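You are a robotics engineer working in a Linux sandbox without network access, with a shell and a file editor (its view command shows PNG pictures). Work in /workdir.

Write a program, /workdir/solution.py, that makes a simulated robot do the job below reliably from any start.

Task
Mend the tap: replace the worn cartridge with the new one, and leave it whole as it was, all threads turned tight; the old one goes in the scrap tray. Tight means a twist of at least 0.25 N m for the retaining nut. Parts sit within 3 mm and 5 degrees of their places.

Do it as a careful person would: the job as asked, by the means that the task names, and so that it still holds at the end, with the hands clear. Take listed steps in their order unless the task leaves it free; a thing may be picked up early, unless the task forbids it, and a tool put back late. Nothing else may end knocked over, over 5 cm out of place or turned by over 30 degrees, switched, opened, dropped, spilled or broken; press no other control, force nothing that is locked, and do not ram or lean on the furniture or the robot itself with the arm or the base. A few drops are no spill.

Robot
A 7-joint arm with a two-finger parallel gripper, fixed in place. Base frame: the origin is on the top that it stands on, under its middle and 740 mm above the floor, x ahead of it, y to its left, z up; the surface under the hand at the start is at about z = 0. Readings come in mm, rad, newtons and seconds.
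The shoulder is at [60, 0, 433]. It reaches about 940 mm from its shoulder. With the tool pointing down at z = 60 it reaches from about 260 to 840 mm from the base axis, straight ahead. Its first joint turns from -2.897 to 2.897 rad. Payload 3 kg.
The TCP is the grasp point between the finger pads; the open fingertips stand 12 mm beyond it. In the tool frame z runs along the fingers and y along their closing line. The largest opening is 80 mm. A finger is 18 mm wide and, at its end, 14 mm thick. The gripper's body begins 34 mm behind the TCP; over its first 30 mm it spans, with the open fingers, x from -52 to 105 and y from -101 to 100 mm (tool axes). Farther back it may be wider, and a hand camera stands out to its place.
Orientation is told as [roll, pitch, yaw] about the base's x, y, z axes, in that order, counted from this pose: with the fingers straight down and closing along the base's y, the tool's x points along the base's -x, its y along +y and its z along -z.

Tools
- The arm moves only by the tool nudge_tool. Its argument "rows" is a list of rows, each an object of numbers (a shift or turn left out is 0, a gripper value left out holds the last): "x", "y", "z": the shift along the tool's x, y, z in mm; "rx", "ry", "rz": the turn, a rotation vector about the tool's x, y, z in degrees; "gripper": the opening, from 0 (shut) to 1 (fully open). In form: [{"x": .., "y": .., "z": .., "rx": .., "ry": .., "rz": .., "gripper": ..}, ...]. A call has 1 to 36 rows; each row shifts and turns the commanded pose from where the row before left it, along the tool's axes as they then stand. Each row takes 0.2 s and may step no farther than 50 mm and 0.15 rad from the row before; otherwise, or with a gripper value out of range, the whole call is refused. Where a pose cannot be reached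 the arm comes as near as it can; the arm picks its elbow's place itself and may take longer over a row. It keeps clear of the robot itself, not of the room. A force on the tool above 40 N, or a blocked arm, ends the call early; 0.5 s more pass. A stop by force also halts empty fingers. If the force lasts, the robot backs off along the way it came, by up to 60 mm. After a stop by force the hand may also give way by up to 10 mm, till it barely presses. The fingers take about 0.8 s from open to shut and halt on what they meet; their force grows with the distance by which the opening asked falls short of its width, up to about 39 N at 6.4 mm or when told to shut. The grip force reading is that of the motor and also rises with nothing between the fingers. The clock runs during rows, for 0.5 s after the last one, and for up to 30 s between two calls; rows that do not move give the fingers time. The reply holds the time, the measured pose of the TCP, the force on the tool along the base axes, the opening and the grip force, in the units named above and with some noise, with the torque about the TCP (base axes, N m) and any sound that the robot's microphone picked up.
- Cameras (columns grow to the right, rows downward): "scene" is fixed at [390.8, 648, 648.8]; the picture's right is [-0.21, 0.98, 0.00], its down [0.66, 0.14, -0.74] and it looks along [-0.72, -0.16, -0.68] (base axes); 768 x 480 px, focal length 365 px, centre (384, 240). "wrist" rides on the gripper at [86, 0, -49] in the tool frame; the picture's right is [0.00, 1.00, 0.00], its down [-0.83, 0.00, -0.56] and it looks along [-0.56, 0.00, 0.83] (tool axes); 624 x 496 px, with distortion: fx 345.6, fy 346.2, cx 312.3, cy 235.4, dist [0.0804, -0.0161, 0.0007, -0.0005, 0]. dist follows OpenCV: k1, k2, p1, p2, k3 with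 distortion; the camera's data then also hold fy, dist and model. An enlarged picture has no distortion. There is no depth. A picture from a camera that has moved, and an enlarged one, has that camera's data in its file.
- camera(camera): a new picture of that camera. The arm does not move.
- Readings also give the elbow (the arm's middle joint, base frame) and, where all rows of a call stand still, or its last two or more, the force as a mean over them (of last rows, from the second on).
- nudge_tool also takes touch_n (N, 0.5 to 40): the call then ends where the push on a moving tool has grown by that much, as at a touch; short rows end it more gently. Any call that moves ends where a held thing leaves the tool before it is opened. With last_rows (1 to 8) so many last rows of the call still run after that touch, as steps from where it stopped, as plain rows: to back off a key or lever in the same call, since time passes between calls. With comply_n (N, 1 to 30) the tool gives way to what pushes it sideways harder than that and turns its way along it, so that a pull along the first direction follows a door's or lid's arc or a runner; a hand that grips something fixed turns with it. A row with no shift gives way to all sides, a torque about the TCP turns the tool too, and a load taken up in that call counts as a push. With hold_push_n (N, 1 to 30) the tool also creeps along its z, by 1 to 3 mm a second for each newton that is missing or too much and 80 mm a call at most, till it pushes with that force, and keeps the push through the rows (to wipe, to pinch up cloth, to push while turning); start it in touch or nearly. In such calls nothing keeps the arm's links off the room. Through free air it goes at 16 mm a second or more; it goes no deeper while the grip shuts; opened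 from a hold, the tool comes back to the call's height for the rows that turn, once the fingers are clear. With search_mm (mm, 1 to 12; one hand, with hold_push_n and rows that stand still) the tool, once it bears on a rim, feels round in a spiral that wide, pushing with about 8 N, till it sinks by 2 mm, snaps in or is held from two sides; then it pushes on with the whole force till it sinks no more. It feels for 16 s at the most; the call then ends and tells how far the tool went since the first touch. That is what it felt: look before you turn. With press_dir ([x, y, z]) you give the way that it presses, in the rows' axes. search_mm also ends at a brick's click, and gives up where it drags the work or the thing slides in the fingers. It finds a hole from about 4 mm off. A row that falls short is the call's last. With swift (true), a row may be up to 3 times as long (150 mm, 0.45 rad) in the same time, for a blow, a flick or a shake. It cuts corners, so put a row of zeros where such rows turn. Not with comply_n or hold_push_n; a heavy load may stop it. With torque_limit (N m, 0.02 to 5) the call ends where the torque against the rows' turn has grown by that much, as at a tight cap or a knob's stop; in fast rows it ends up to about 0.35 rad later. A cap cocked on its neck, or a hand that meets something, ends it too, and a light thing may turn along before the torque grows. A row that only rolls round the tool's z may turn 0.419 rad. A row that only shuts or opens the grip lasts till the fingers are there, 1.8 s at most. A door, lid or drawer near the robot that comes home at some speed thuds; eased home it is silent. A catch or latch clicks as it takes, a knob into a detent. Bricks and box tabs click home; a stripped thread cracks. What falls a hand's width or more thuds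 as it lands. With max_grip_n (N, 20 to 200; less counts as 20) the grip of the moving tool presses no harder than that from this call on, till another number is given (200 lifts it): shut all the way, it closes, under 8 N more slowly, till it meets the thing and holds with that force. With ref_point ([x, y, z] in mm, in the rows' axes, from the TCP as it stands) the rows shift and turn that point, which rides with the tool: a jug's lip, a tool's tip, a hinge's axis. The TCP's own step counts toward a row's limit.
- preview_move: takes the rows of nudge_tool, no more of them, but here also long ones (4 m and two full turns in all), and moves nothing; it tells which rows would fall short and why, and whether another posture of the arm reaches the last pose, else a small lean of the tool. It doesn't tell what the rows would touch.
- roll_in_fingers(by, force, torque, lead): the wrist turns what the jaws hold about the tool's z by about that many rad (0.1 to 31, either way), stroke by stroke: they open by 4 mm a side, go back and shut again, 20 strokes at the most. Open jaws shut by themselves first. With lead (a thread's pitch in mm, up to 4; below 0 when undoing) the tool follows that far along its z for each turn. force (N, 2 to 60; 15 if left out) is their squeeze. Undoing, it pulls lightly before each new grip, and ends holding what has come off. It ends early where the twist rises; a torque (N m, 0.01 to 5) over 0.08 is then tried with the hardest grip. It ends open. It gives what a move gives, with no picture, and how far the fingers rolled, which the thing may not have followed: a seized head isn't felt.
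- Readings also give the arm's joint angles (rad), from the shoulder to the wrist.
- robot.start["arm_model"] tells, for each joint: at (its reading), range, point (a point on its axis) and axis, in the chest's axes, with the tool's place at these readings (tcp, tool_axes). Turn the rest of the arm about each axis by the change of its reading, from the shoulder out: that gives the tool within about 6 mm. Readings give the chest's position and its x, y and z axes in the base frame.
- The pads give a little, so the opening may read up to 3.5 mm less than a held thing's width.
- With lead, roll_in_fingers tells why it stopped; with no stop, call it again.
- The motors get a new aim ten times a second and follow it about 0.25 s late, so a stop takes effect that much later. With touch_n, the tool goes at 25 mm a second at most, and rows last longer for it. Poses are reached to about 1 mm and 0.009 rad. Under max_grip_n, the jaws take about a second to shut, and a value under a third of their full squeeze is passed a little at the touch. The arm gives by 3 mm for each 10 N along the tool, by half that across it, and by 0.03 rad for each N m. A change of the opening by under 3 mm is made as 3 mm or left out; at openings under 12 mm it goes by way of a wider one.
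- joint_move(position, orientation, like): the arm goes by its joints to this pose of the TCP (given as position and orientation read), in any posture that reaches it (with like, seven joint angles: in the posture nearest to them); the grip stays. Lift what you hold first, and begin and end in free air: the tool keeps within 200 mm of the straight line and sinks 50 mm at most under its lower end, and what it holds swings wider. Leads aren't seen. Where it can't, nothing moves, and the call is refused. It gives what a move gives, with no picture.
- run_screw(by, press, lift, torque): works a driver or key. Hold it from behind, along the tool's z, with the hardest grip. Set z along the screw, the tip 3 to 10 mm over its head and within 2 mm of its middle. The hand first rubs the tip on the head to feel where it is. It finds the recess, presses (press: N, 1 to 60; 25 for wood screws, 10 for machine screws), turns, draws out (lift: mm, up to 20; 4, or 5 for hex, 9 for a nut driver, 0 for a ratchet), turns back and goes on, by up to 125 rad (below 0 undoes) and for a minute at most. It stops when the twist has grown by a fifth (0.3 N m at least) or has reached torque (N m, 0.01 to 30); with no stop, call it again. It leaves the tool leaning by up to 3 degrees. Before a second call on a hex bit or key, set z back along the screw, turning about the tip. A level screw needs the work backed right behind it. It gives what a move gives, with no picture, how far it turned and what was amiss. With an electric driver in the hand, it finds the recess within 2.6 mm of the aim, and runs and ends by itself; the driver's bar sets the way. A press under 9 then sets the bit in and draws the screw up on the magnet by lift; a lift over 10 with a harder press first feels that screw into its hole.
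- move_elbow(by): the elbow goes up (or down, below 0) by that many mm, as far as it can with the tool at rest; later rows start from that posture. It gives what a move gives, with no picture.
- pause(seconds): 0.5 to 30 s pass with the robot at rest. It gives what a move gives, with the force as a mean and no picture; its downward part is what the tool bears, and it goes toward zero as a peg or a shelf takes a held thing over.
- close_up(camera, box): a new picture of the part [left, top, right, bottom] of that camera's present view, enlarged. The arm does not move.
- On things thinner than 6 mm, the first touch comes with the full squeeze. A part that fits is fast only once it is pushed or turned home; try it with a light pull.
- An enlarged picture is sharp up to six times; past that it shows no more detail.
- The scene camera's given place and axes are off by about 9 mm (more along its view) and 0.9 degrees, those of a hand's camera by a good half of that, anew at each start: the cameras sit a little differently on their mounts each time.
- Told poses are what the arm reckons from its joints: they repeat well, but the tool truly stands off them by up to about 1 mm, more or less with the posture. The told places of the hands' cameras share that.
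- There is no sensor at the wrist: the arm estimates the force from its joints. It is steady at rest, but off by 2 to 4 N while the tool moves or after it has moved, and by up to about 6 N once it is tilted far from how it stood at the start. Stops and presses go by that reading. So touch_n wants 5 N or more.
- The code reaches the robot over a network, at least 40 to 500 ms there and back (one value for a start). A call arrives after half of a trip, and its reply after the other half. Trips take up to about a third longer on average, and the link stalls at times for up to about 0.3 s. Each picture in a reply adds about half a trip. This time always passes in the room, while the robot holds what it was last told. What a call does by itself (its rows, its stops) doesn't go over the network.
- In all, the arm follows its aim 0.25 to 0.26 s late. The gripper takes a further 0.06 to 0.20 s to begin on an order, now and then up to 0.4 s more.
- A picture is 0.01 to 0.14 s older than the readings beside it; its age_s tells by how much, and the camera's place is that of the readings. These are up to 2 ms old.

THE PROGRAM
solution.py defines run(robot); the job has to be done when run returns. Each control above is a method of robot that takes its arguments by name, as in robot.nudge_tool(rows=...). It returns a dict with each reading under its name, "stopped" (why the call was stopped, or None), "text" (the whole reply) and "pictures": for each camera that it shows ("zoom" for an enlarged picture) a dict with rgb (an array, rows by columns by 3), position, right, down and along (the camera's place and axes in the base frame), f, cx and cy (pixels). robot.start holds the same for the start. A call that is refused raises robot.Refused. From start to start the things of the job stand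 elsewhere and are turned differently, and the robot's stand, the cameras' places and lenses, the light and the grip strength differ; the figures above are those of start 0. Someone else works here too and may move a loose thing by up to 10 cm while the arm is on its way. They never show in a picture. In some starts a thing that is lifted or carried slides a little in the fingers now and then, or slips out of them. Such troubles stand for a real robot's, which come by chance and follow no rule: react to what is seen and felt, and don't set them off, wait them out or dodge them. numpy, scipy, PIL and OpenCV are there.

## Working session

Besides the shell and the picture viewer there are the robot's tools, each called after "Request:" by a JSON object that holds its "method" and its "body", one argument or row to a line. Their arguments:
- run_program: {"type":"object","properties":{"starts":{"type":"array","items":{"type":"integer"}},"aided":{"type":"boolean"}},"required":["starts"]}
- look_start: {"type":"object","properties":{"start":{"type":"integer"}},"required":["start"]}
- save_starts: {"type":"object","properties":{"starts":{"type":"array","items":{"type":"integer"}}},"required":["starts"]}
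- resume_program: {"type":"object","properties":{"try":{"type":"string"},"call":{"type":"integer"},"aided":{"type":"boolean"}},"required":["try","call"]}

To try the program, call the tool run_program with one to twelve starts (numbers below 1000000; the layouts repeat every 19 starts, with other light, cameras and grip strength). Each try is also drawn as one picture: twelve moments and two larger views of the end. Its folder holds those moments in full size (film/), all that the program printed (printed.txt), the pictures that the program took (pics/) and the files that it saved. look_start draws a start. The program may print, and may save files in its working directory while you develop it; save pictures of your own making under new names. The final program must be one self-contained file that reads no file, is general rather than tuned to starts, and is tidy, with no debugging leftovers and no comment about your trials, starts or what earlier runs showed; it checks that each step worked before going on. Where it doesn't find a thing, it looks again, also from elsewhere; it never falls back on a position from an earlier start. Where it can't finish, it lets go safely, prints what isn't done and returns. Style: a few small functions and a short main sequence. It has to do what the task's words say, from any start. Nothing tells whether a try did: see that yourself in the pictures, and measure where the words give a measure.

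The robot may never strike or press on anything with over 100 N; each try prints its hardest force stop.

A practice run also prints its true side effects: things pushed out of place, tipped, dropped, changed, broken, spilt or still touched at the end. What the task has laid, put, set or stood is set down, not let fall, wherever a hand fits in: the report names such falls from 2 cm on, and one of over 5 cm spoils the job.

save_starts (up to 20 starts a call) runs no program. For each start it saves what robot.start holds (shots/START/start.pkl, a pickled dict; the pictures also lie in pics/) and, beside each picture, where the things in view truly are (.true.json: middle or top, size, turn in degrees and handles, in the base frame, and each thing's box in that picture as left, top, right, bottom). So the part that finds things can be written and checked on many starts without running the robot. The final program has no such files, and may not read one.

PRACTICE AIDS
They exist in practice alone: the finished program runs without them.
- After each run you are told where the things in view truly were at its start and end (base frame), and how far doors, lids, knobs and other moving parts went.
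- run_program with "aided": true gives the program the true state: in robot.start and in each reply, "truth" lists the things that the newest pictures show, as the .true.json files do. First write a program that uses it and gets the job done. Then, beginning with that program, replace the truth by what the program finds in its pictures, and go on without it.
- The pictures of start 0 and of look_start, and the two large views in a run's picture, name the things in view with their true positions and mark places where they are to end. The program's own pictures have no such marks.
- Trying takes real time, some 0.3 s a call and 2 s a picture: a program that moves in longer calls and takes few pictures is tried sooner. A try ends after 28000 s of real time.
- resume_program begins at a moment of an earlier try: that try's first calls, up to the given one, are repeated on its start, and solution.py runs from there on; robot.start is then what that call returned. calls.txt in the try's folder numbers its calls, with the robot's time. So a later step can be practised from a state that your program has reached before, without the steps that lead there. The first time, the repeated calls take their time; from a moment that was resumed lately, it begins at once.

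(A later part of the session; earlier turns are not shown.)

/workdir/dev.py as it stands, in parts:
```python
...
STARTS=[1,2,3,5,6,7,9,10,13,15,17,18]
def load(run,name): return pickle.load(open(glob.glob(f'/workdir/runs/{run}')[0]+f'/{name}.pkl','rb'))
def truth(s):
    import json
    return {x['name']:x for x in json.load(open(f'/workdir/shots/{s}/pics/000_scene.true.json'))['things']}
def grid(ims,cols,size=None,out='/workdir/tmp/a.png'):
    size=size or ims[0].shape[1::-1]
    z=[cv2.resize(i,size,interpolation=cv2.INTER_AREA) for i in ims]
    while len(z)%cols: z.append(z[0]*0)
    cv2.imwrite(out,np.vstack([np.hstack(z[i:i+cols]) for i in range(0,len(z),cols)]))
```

View /workdir/tmp/a.png

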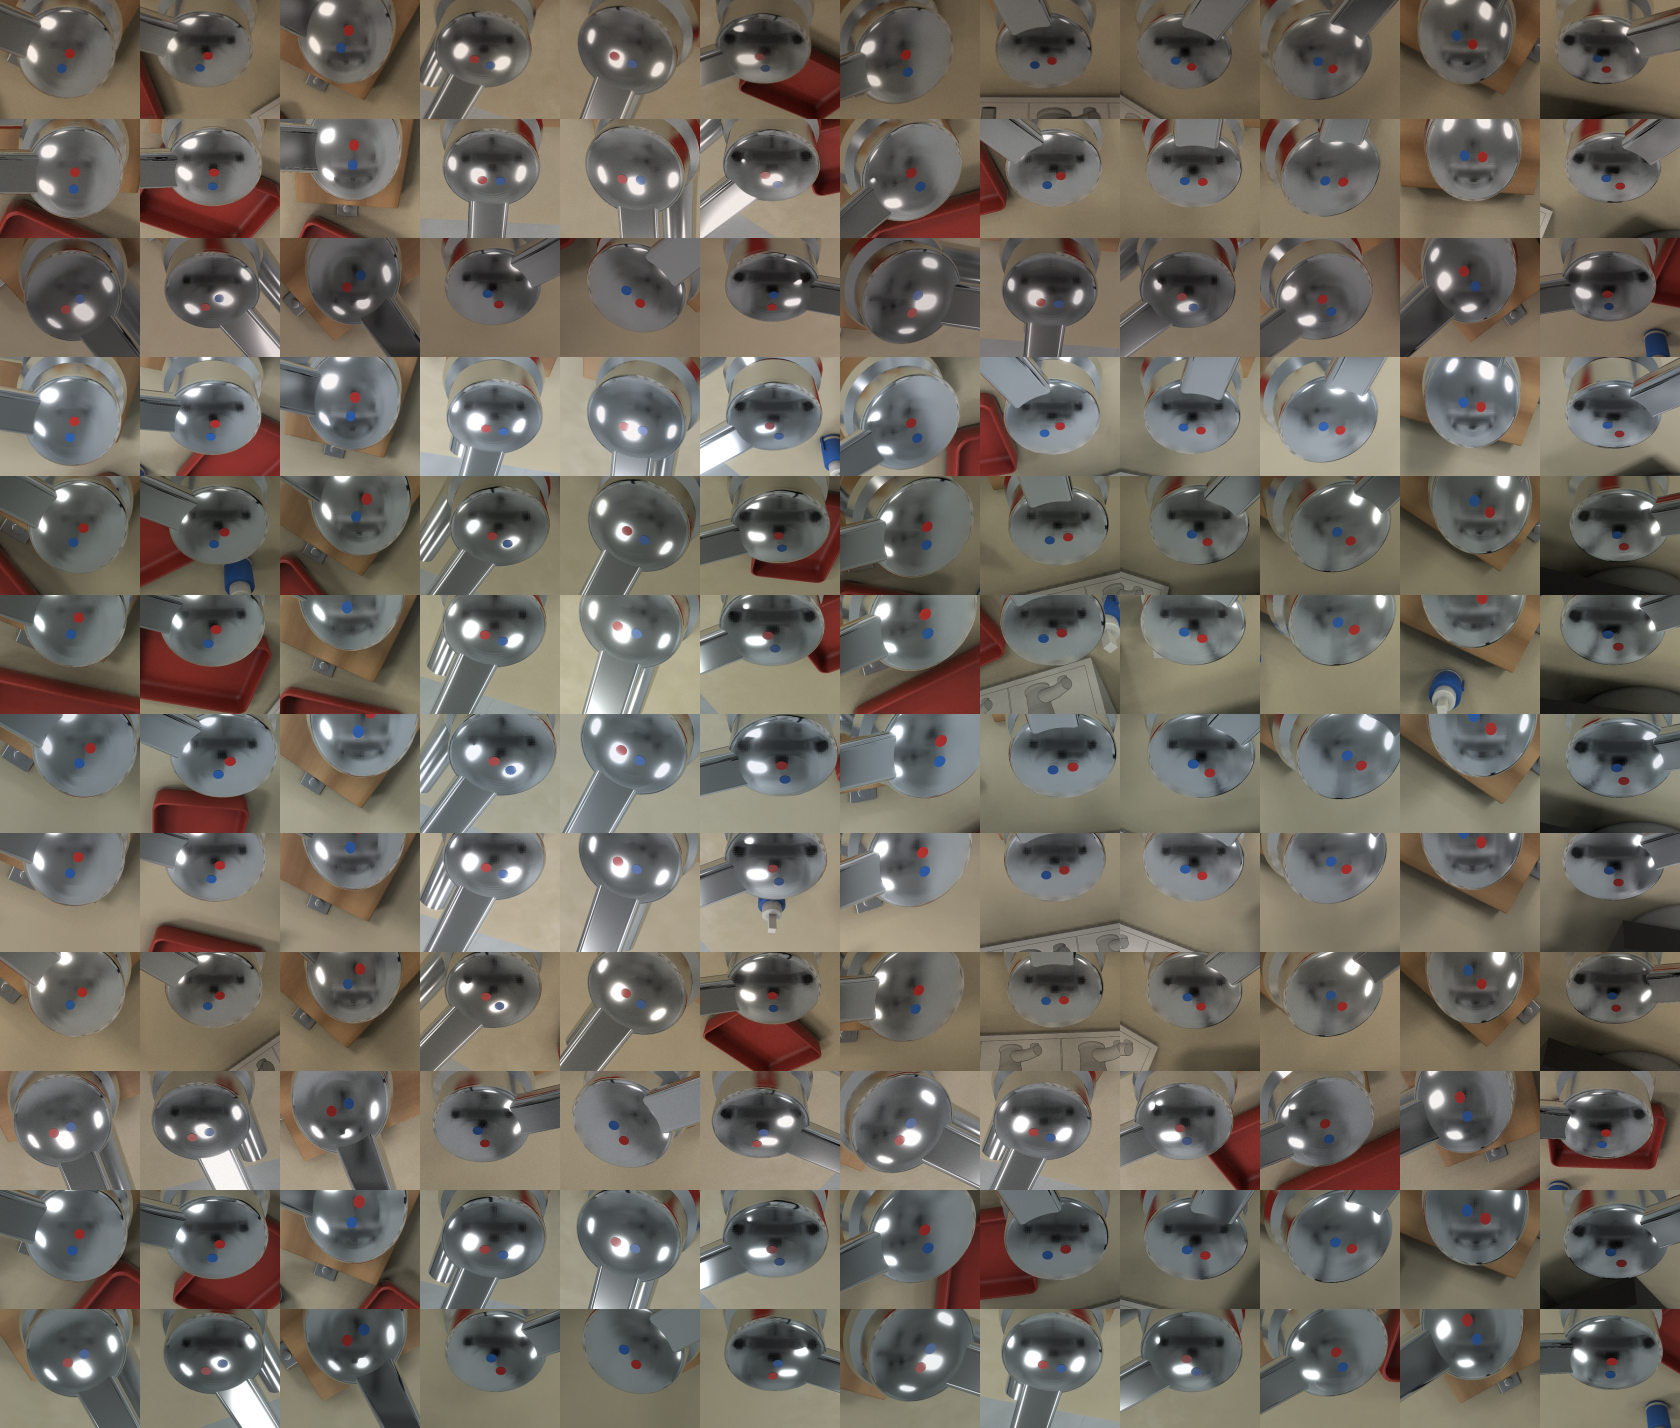

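```bash
cd /workdir; ls; cat lib1.py; cat dev.py; cat exp.py
```

```text
dev.py
exp.py
lib0.py
lib1.py
mont.py
montage.py
pics
runs
shots
solution.py
start0
t1.py
tmp
topview.py
import cv2, numpy as np, pickle, time
from scipy.spatial.transform import Rotation as Rot
np.set_printoptions(precision=2,suppress=True,linewidth=160)
DOWN=np.diag([-1.,1,-1])
def Rz(deg): return Rot.from_euler('z',deg,degrees=True).as_matrix()
def wrap(a): return (a+180)%360-180
def axes(q): return Rot.from_rotvec([q[4],q[5],0],degrees=True).as_matrix()@Rz(q[3])@DOWN
class Arm:
    def __init__(s,robot,yaw=None):
        s.robot=robot; s.truth={}; s.heard=[]
        p=robot.start['position']
        s.aim=np.array([0,0,0,np.degrees(np.arctan2(p[1],p[0]-60))+45 if yaw is None else yaw,0,0.])
        s.take(robot.start); s.aim=s.q.copy()
    def take(s,r):
        if 'position' in r:
            s.r=r; s.p=np.array(r['position'],float); s.R=Rot.from_euler('xyz',r['orientation']).as_matrix()@DOWN
            c=np.cross([0,0,-1],s.R[:,2]); n=np.linalg.norm(c); t=c*(np.degrees(np.arctan2(n,-s.R[2,2]))/n if n>1e-9 else 0)
            F=Rot.from_rotvec(-t,degrees=True).as_matrix()@s.R@DOWN
            s.q=np.r_[s.p,s.aim[3]+wrap(np.degrees(np.arctan2(F[1,0],F[0,0]))-s.aim[3]),t[:2]]
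        for t in r.get('truth',[]) or []:
            if 'centre' in t: s.truth[t['name']]=t
            else: s.truth[t['name']+' top']=t
        return r
    def show(s,tag=''):
        r=s.r
        extra={k:v for k,v in r.items() if not k.startswith('stop') and k not in('mean force','text','time_s','position','orientation','ft_force','torque','finger_gap','gripper_force','joint angles','elbow','chest position','chest axes','pictures','truth','stopped','arm_model',"joints allow a turn about the tool's z of")}
        print(tag,'t',r['time_s'],'q',s.q.round(1),'e',(s.q-s.aim)[:4].round(1),'F',r['ft_force'],'T',r['torque'],'gap',r['finger_gap'],'j',np.array(r['joint angles'])[[0,2,6]].round(1),(r['stopped'] or '')[11:50],extra or '')
    def go(s,p=None,yaw=None,tilt=(0,0),step=45,turn=8,still=0,**kw):
        q0=s.aim; q1=np.r_[q0[:3] if p is None else p,q0[3] if yaw is None else yaw,tilt]; d=q1-q0
        roll=np.abs(np.delete(d,3)).max()<1e-9
        n=max(1,int(np.ceil(max(np.linalg.norm(d[:3])/step,np.linalg.norm(d[3:])/(turn if roll else min(turn,8))))))
        qs=[q0+d*i/n for i in range(n+1)]
        rows=[]
        for a,b in zip(qs,qs[1:]):
            A=axes(a); v=np.r_[A.T@(b-a)[:3],Rot.from_matrix(A.T@axes(b)).as_rotvec(degrees=True)]
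            rows.append({k:float(x) for k,x in zip(['x','y','z','rx','ry','rz'],v) if abs(x)>1e-9} or {'x':0.})
        rows+=[{'x':0.}]*still
        for i in range(0,len(rows),36):
            s.aim=(qs[min(i,n)]+qs[min(i+36,n)])/2
            r=s.take(s.robot.nudge_tool(rows=rows[i:i+36],**kw))
            if r['stopped']: break
        s.aim=q1
        if r['stopped'] and not kw: s.show('STOP'); print(r['stopped'])
        if r['stopped']:
            s.aim=q0+d*((s.q-q0)@d)/(d@d) if "row's line" in r['stopped'] else s.q.copy()
        elif not kw and step>=45 and (np.abs(s.q-s.aim)>[1.6,1.6,2.5,.8,.7,.7]).any():
            s.show('OFF'); s.aim=s.q.copy(); return s.go(q1[:3],q1[3],q1[4:],step=44)
        return r
    def posture(s,p,yaw):
        az=np.arctan2(p[1],p[0]-60); j=s.r['joint angles']
        r=s.take(s.robot.joint_move(position=[float(v) for v in p],orientation=[0,0,float(np.radians(wrap(yaw)))],like=[float(az),0,0,j[3],0,j[5],float(az-np.radians(yaw))])); s.aim=np.r_[p,yaw,0,0]; s.take(r)
    def dz(s,d,step=44,**kw): return s.go(s.aim[:3]+[0,0,d],tilt=s.aim[4:],step=step,**kw)
    def grip(s,mm,still=1,**kw):
        return s.take(s.robot.nudge_tool(rows=[{'gripper':float(mm/80)}]+[{'x':0.}]*still,**kw))
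    def zoom(s,pt,half,name=None):
        c=s.R.T@(np.asarray(pt,float)-s.p)-[86,0,-49]
        v=np.array([c[1],c@[-.826,0,-.564],c@[-.564,0,.826]]); f=345.6; W,H=624,496; cx,cy=312,240
        u=cx+f*v[0]/v[2]; w=cy+f*v[1]/v[2]; h=f*half/v[2]
        box=[max(0,u-h*W/H),max(0,w-h),min(W,u+h*W/H),min(H,w+h)]
        r=s.take(s.robot.close_up(camera='wrist',box=[int(b) for b in box])); P=r['pictures']['zoom']
        if name:
            cv2.imwrite(name+'.png',P['rgb'][...,::-1]); pickle.dump(dict(P,tcp=s.p,R=s.R,truth=r.get('truth')),open(name+'.pkl','wb'))
        return P
def tr(a,*keys):
    for k,t in a.truth.items():
        if 'centre' in t and any(q in k for q in keys): print('    ',k,t['centre'],t['size'],t['yaw'],t['tilt'],t['foot_top_z'])
import pickle,glob,cv2,numpy as np
from scipy.optimize import least_squares
from scipy.spatial.transform import Rotation as Rot
np.set_printoptions(precision=2,suppress=True,linewidth=170)
STARTS=[1,2,3,5,6,7,9,10,13,15,17,18]
def load(run,name): return pickle.load(open(glob.glob(f'/workdir/runs/{run}')[0]+f'/{name}.pkl','rb'))
def truth(s):
    import json
    return {x['name']:x for x in json.load(open(f'/workdir/shots/{s}/pics/000_scene.true.json'))['things']}
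def grid(ims,cols,size=None,out='/workdir/tmp/a.png'):
    size=size or ims[0].shape[1::-1]
    z=[cv2.resize(i,size,interpolation=cv2.INTER_AREA) for i in ims]
    while len(z)%cols: z.append(z[0]*0)
    cv2.imwrite(out,np.vstack([np.hstack(z[i:i+cols]) for i in range(0,len(z),cols)]))
def run(robot):
    a=Arm(robot)
    az0=np.degrees(np.arctan2(a.p[1],a.p[0]-60))
    def pol(r,az,z): return [60+r*np.cos(np.radians(az)),r*np.sin(np.radians(az)),z]
    def full(name):
        r=a.take(robot.close_up(camera='wrist',box=[0,0,624,496])); P=r['pictures']['zoom']
        cv2.imwrite(name+'.png',P['rgb'][...,::-1]); pickle.dump(dict(P,tcp=a.p,R=a.R,truth=r.get('truth'),j=a.r['joint angles']),open(name+'.pkl','wb'))
    c=np.array(a.truth['cover dome']['centre']); sp=a.truth['cover dome']['yaw']-90
    az=np.degrees(np.arctan2(c[1],c[0]-60))
    a.go([a.p[0],a.p[1],390]); a.go(pol(330,az0,390),az0); a.posture(pol(330,az0,390),az0); a.show('survey')
    seq=[az-35,az,az+35]
    if abs(az0-seq[0])>abs(az0-seq[2]): seq=seq[::-1]
    for i,z in enumerate(seq):
        a.go(pol(330,z,390),z,still=1); full(f's{i}')
    a.go([c[0],c[1],330],az+45); a.posture([c[0],c[1],330],az+45)
    dots=np.array([c[0],c[1],177.])
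    views=[(45,0,0,330),(45,0,0,230),(45,-70,0,250),(-45,0,0,230),(-45,0,60,300),(0,0,0,205),(0,-40,-60,280),(90,0,0,230),(135,0,0,230),(135,0,-60,300),(135,-70,0,250),(170,0,0,205)]
    for i,(rel,dx,dy,z) in enumerate(views):
        R=axes([0,0,0,az+rel,0,0]); p=np.array([c[0],c[1],z])+R@[dx,dy,0]
        a.go(p,az+rel,still=1); a.show(f'view{i}'); a.zoom(dots,38,f'c{i}')
    n=np.array(a.truth['new cartridge']['centre']); azn=np.degrees(np.arctan2(n[1],n[0]-60)); rn=np.hypot(n[0]-60,n[1])
    a.go([a.aim[0],a.aim[1],260],az+45)
    a.go(pol(min(rn,700),azn,260),azn,still=1); a.show('cart'); a.zoom(n,60,'n0'); full('f0')
    if rn<740:
        a.go(pol(rn,azn,260),azn+120,still=1); a.zoom(n,60,'n1')
    print(a.r['text'])
```

View /workdir/start0/pics/000_scene.png

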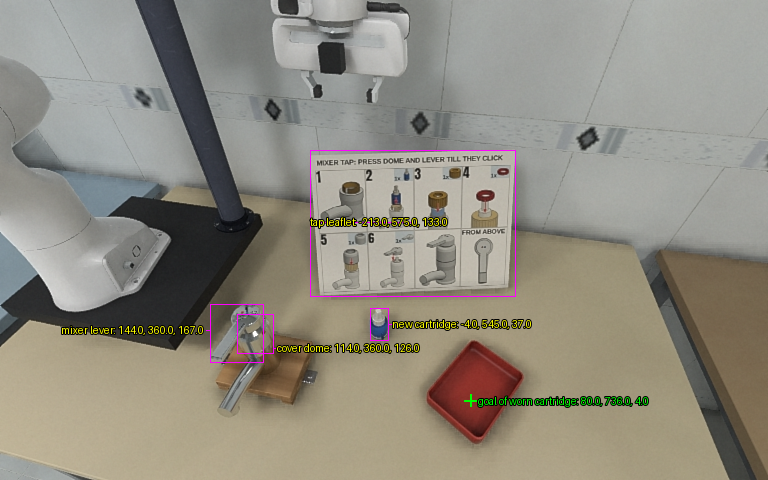

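View /workdir/start0/pics/000_wrist.png

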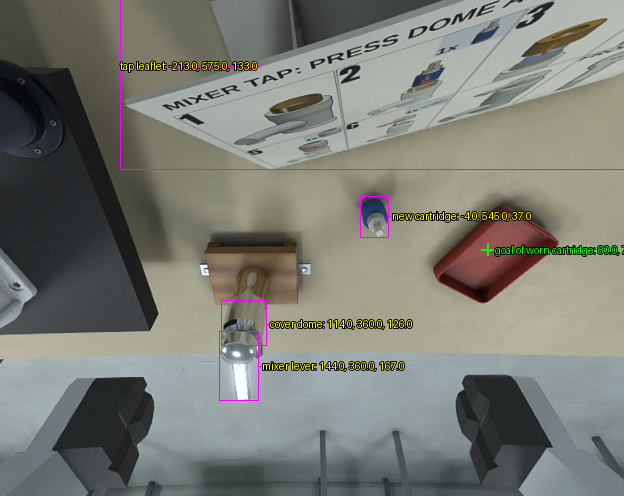

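```bash
cd /workdir; cat > t1.py <<'E'
from dev import *
ims=[]
for s in [1,2,3,5]:
    for n in ['c0','c1','c3','c5','c8']:
        ims.append(load(f'018_start{s}',n)['rgb'][...,::-1])
print(ims[0].shape)
grid(ims,5,(380,302))
P=load('018_start1','c1'); print({k:(v if k not in('rgb',) else v.shape) for k,v in P.items()})
E
python3 t1.py
```

```text
(497, 624, 3)
{'position': array([377.9,  91.5, 277.5]), 'right': array([-0.95,  0.31, -0.  ]), 'down': array([0.26, 0.78, 0.56]), 'along': array([ 0.18,  0.53, -0.83]), 'f': 879.3, 'cx': 317.4, 'cy': 148.6, 'age_s': 0.087, 'rgb': (497, 624, 3), 'tcp': array([405.4, 173.8, 230.1]), 'R': array([[-0.32, -0.95,  0.  ],
       [-0.95,  0.32,  0.  ],
       [ 0.  ,  0.  , -1.  ]]), 'truth': [{'name': 'new cartridge', 'centre': [629.0, 501.0, 37.0], 'size': [35.0, 38.0, 74.0], 'yaw': -31.0, 'tilt': 0, 'foot_top_z': [0.0, 74.0]}, {'name': 'cover dome', 'centre': [406.0, 174.0, 126.0], 'size': [56.0, 56.0, 44.0], 'yaw': 45.0, 'tilt': 0, 'foot_top_z': [104.0, 149.0]}, {'name': 'mixer lever', 'centre': [427.0, 153.0, 167.0], 'size': [45.0, 105.0, 31.0], 'yaw': 45.0, 'tilt': 0, 'foot_top_z': [151.0, 182.0]}, {'name': 'scrap tray', 'top': [585.0, 315.0, 4.0], 'size': [144.0, 104.0], 'yaw': -98.0}, {'name': 'scrap tray', 'centre': [585.0, 315.0, 14.0], 'size': [150.0, 110.0, 28.0], 'yaw': -98.0, 'tilt': 0, 'foot_top_z': [0.0, 28.0]}, {'name': 'tap leaflet', 'centre': [199.0, 409.0, 133.0], 'size': [420.0, 193.0, 265.0], 'yaw': 28.0, 'tilt': 0, 'foot_top_z': [0.0, 265.0]}]}
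```

View /workdir/tmp/a.png

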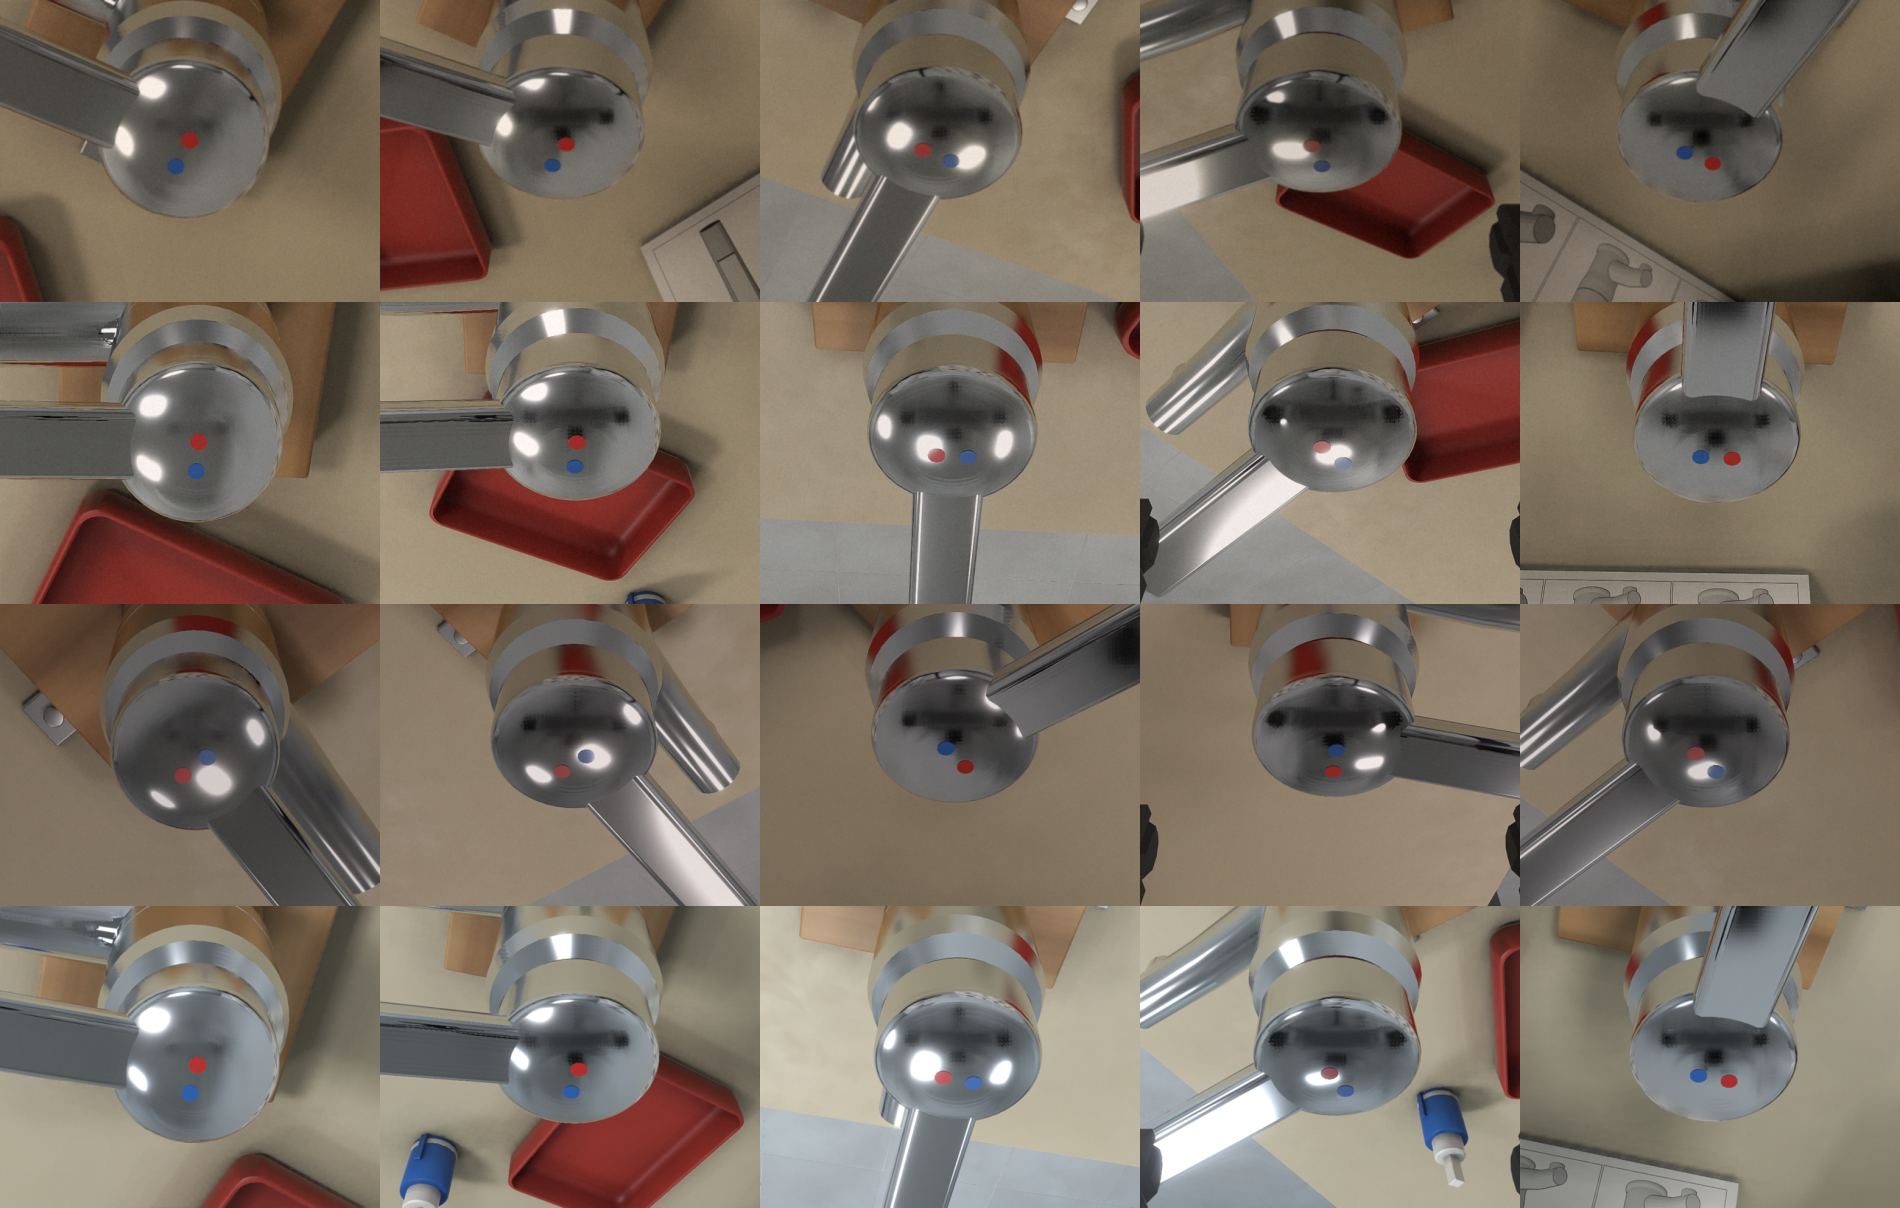

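```bash
cd /workdir; cat > cal.py <<'E'
from dev import *
from scipy import ndimage as ndi
class View:
    def __init__(s,P,mount=np.zeros(6)):
        s.P=P; s.rgb=P['rgb']; s.f=P['f']; s.c=np.array([P['cx'],P['cy']]); s.set(mount)
    def set(s,m):
        A=np.array([s.P['right'],s.P['down'],s.P['along']],float)
        s.eye=np.array(s.P['position'])+m[:3]@A; s.A=Rot.from_rotvec(m[3:],degrees=True).as_matrix()@A
    def project(s,X):
        v=(np.asarray(X,float)-s.eye)@s.A.T
        return s.c+s.f*v[...,:2]/v[...,2:]
    def hit(s,uv,z):
        d=np.r_[(np.asarray(uv)-s.c)/s.f,1]@s.A
        return s.eye+d*(z-s.eye[2])/d[2]
    def patch(s,c,half,res):
        g=np.arange(-half,half+res/2,res); X=np.stack(np.broadcast_arrays(c[0]+g[:,None],c[1]+g[None],c[2]),-1)
        uv=s.project(X).astype(np.float32)
        return cv2.remap(s.rgb.astype(np.float32),uv[...,0],uv[...,1],cv2.INTER_LINEAR,borderMode=cv2.BORDER_REPLICATE),X
def disc(r,res,r0=-1):
    n=int(np.ceil(r/res))+1; d=np.hypot(*np.mgrid[-n:n+1,-n:n+1])*res
    k=np.clip((r-d)/res+.5,0,1)*np.clip((d-r0)/res+.5,0,1); return (k/k.sum()).astype(np.float32)
def dots(v,c,half=25,res=.2):
    im,X=v.patch(c,half,res); R,G,B=np.moveaxis(im,-1,0)
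    ch=[R-(G+B)/2,B-(R+G)/2]; sc=[];pk=[]
    for k in ch:
        k=cv2.GaussianBlur(k,(0,0),1)
        ring=cv2.dilate(cv2.blur(k,(5,5)),(disc(3.8,res,3.4)>0).astype(np.uint8))
        s=cv2.filter2D(k,-1,disc(2,res))-ring; s=cv2.GaussianBlur(s,(0,0),1.5); sc.append(s)
        i=np.argwhere((s==ndi.maximum_filter(s,15))&(s>2)); pk.append(i)
    best=None
    for a in pk[0]:
        for b in pk[1]:
            if abs(np.hypot(*(a-b))*res-8.5)<1.6:
                q=min(sc[0][tuple(a)],sc[1][tuple(b)])
                if best is None or q>best[0]: best=(q,a,b)
    if best is None: return None
    out=[]
    for k,a in zip(ch,best[1:]):
        p=a.astype(float)
        th=np.linspace(0,2*np.pi,36,endpoint=False); e=np.c_[np.cos(th),np.sin(th)]; rr=np.arange(1.2,3.3,.05)
        k=cv2.GaussianBlur(k,(0,0),1)
        for it in range(3):
            pts=p+e[:,None]*rr[None,:,None]/res
            prof=ndi.map_coordinates(k,[pts[...,0],pts[...,1]],order=1); g=np.clip(-np.diff(prof,axis=1),0,None)**3
            rad=(g*(rr[1:]+rr[:-1])/2).sum(1)/(g.sum(1)+1e-9)
            sol=least_squares(lambda x:e@x[:2]+x[2]-rad,[0,0,2.2],loss='soft_l1',f_scale=.05).x
            p+=sol[:2]/res
        out.append(v.project(X[0,0]+[p[0]*res,p[1]*res,0]))
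    return np.array(out),best[0],sol[2]
if __name__=='__main__':
    allr={}
    for s in STARTS:
        Ps=[load(f'018_start{s}',f'c{i}') for i in range(12)]; T=truth(s)['cover dome']; c=np.r_[T['centre'][:2],177.]
        V=[View(P) for P in Ps]; D=[dots(v,c) for v in V]
        ok=[i for i in range(12) if D[i] is not None]
        def res(x,idx):
            r=[]
            e=x[9]/2*np.array([np.cos(x[8]),np.sin(x[8]),0]); p=np.r_[x[6:8],177]
            for i in idx:
                V[i].set(x[:6]); dist=np.linalg.norm(p-V[i].eye)
                r.append((V[i].project([p+e,p-e])-D[i][0])*dist/V[i].f)
            return np.array(r)
        a=V[1].hit(D[1][0][0],177)-V[1].hit(D[1][0][1],177)
        x0=np.r_[np.zeros(6),c[:2],np.arctan2(a[1],a[0]),9]
        sol=least_squares(lambda x:res(x,ok).ravel(),x0); x=sol.x; r=res(x,ok)
        allr[s]=r.mean(1)
        tool=np.array([Ps[0]['right'],Ps[0]['down'],Ps[0]['along']]).T@x[:3]
        print(s,len(ok),'minq %.0f'%min(D[i][1] for i in ok),'m',x[:6],'dz %.1f'%tool[2],'c-t',x[6:8]-c[:2],'yaw',round((np.degrees(x[8])-T['yaw']+180)%360-180,1),'sep %.2f'%x[9],'rms %.3f max %.2f'%(r.std(),np.abs(r).max()),'rad %.2f'%np.median([D[i][2] for i in ok]))
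    print(np.array([Ps[0][k] for k in('right','down','along')]).tolist(),Ps[0]['position'].tolist())
E
time python3 cal.py
```

```text
1 12 minq 27 m [ 3.81 -2.11 -4.89 -0.07  0.23  0.59] dz 2.8 c-t [-0.74 -1.02] yaw 179.9 sep 7.99 rms 0.108 max 0.26 rad 2.13
2 12 minq 27 m [-0.82  0.29 -3.74 -0.67  0.04  0.1 ] dz 3.3 c-t [-1.02 -0.53] yaw -179.9 sep 8.01 rms 0.183 max 0.39 rad 2.16
3 12 minq 28 m [-1.4  -0.04 -4.86 -0.74 -0.6   0.7 ] dz 4.0 c-t [-2.29  1.06] yaw -179.9 sep 8.00 rms 0.160 max 0.40 rad 2.14
5 12 minq 39 m [-2.15 -6.3  -4.41  0.01 -0.34  0.04] dz 0.1 c-t [ 1.89 -0.92] yaw 180.0 sep 8.03 rms 0.112 max 0.23 rad 2.20
6 12 minq 39 m [-5.64 -1.31  0.84 -0.08 -0.62  0.49] dz -1.4 c-t [ 1.47 -0.25] yaw 179.9 sep 8.00 rms 0.112 max 0.24 rad 2.23
7 12 minq 35 m [ 0.25  6.74  7.32  0.54  0.68 -0.18] dz -2.3 c-t [ 1.7  -0.57] yaw 179.9 sep 8.00 rms 0.092 max 0.19 rad 2.22
9 12 minq 43 m [-4.09  3.81 11.1  -0.07  0.24  0.32] dz -7.1 c-t [-1.55  0.37] yaw 180.0 sep 7.97 rms 0.093 max 0.18 rad 2.32
10 12 minq 37 m [-1.93  8.24  3.38  0.41 -0.17 -0.57] dz 1.8 c-t [1.37 0.16] yaw 179.9 sep 7.99 rms 0.119 max 0.37 rad 2.15
13 12 minq 33 m [-1.09  3.57 -3.96  0.25  0.19  0.39] dz 5.3 c-t [ 0.84 -1.1 ] yaw -179.9 sep 8.00 rms 0.108 max 0.29 rad 2.09
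15 12 minq 30 m [ 3.69 -3.87 -1.12  0.45  0.05 -0.09] dz -1.3 c-t [1.18 0.44] yaw 179.9 sep 8.02 rms 0.130 max 0.30 rad 2.21
17 12 minq 29 m [-2.08 -0.26  6.39 -0.11 -0.05 -0.31] dz -5.4 c-t [-0.83 -0.5 ] yaw 179.8 sep 7.99 rms 0.085 max 0.17 rad 2.31
18 12 minq 29 m [-0.93 -0.35  3.15  0.84  0.17  0.32] dz -2.8 c-t [0.54 0.87] yaw 179.7 sep 8.05 rms 0.259 max 0.69 rad 2.24
[[-0.9672, -0.2539, -0.0041], [-0.2124, 0.8002, 0.5609], [-0.1392, 0.5434, -0.8278]] [394.4, 449.7, 377.6]
real	0m4.570s
user	0m4.483s
sys	0m0.243s
```

```bash
cd /workdir
cat > t1.py <<'E'
from dev import *
L=[('004*','v0'),('004*','v1'),('004*','v2'),('004*','v3'),('004*','v4'),('004*','v5'),('005*','v0'),('005*','v1'),('005*','v2'),('008*','v0'),('008*','v1'),('008*','v2'),('009*','v0'),('009*','v2'),('009*','v3'),('009*','v6')]
ims=[cv2.imread(glob.glob(f'/workdir/runs/{r}')[0]+f'/{n}.png') for r,n in L]
grid(ims,4,(480,382))
E
python3 t1.py
```

```text
(no output)
```

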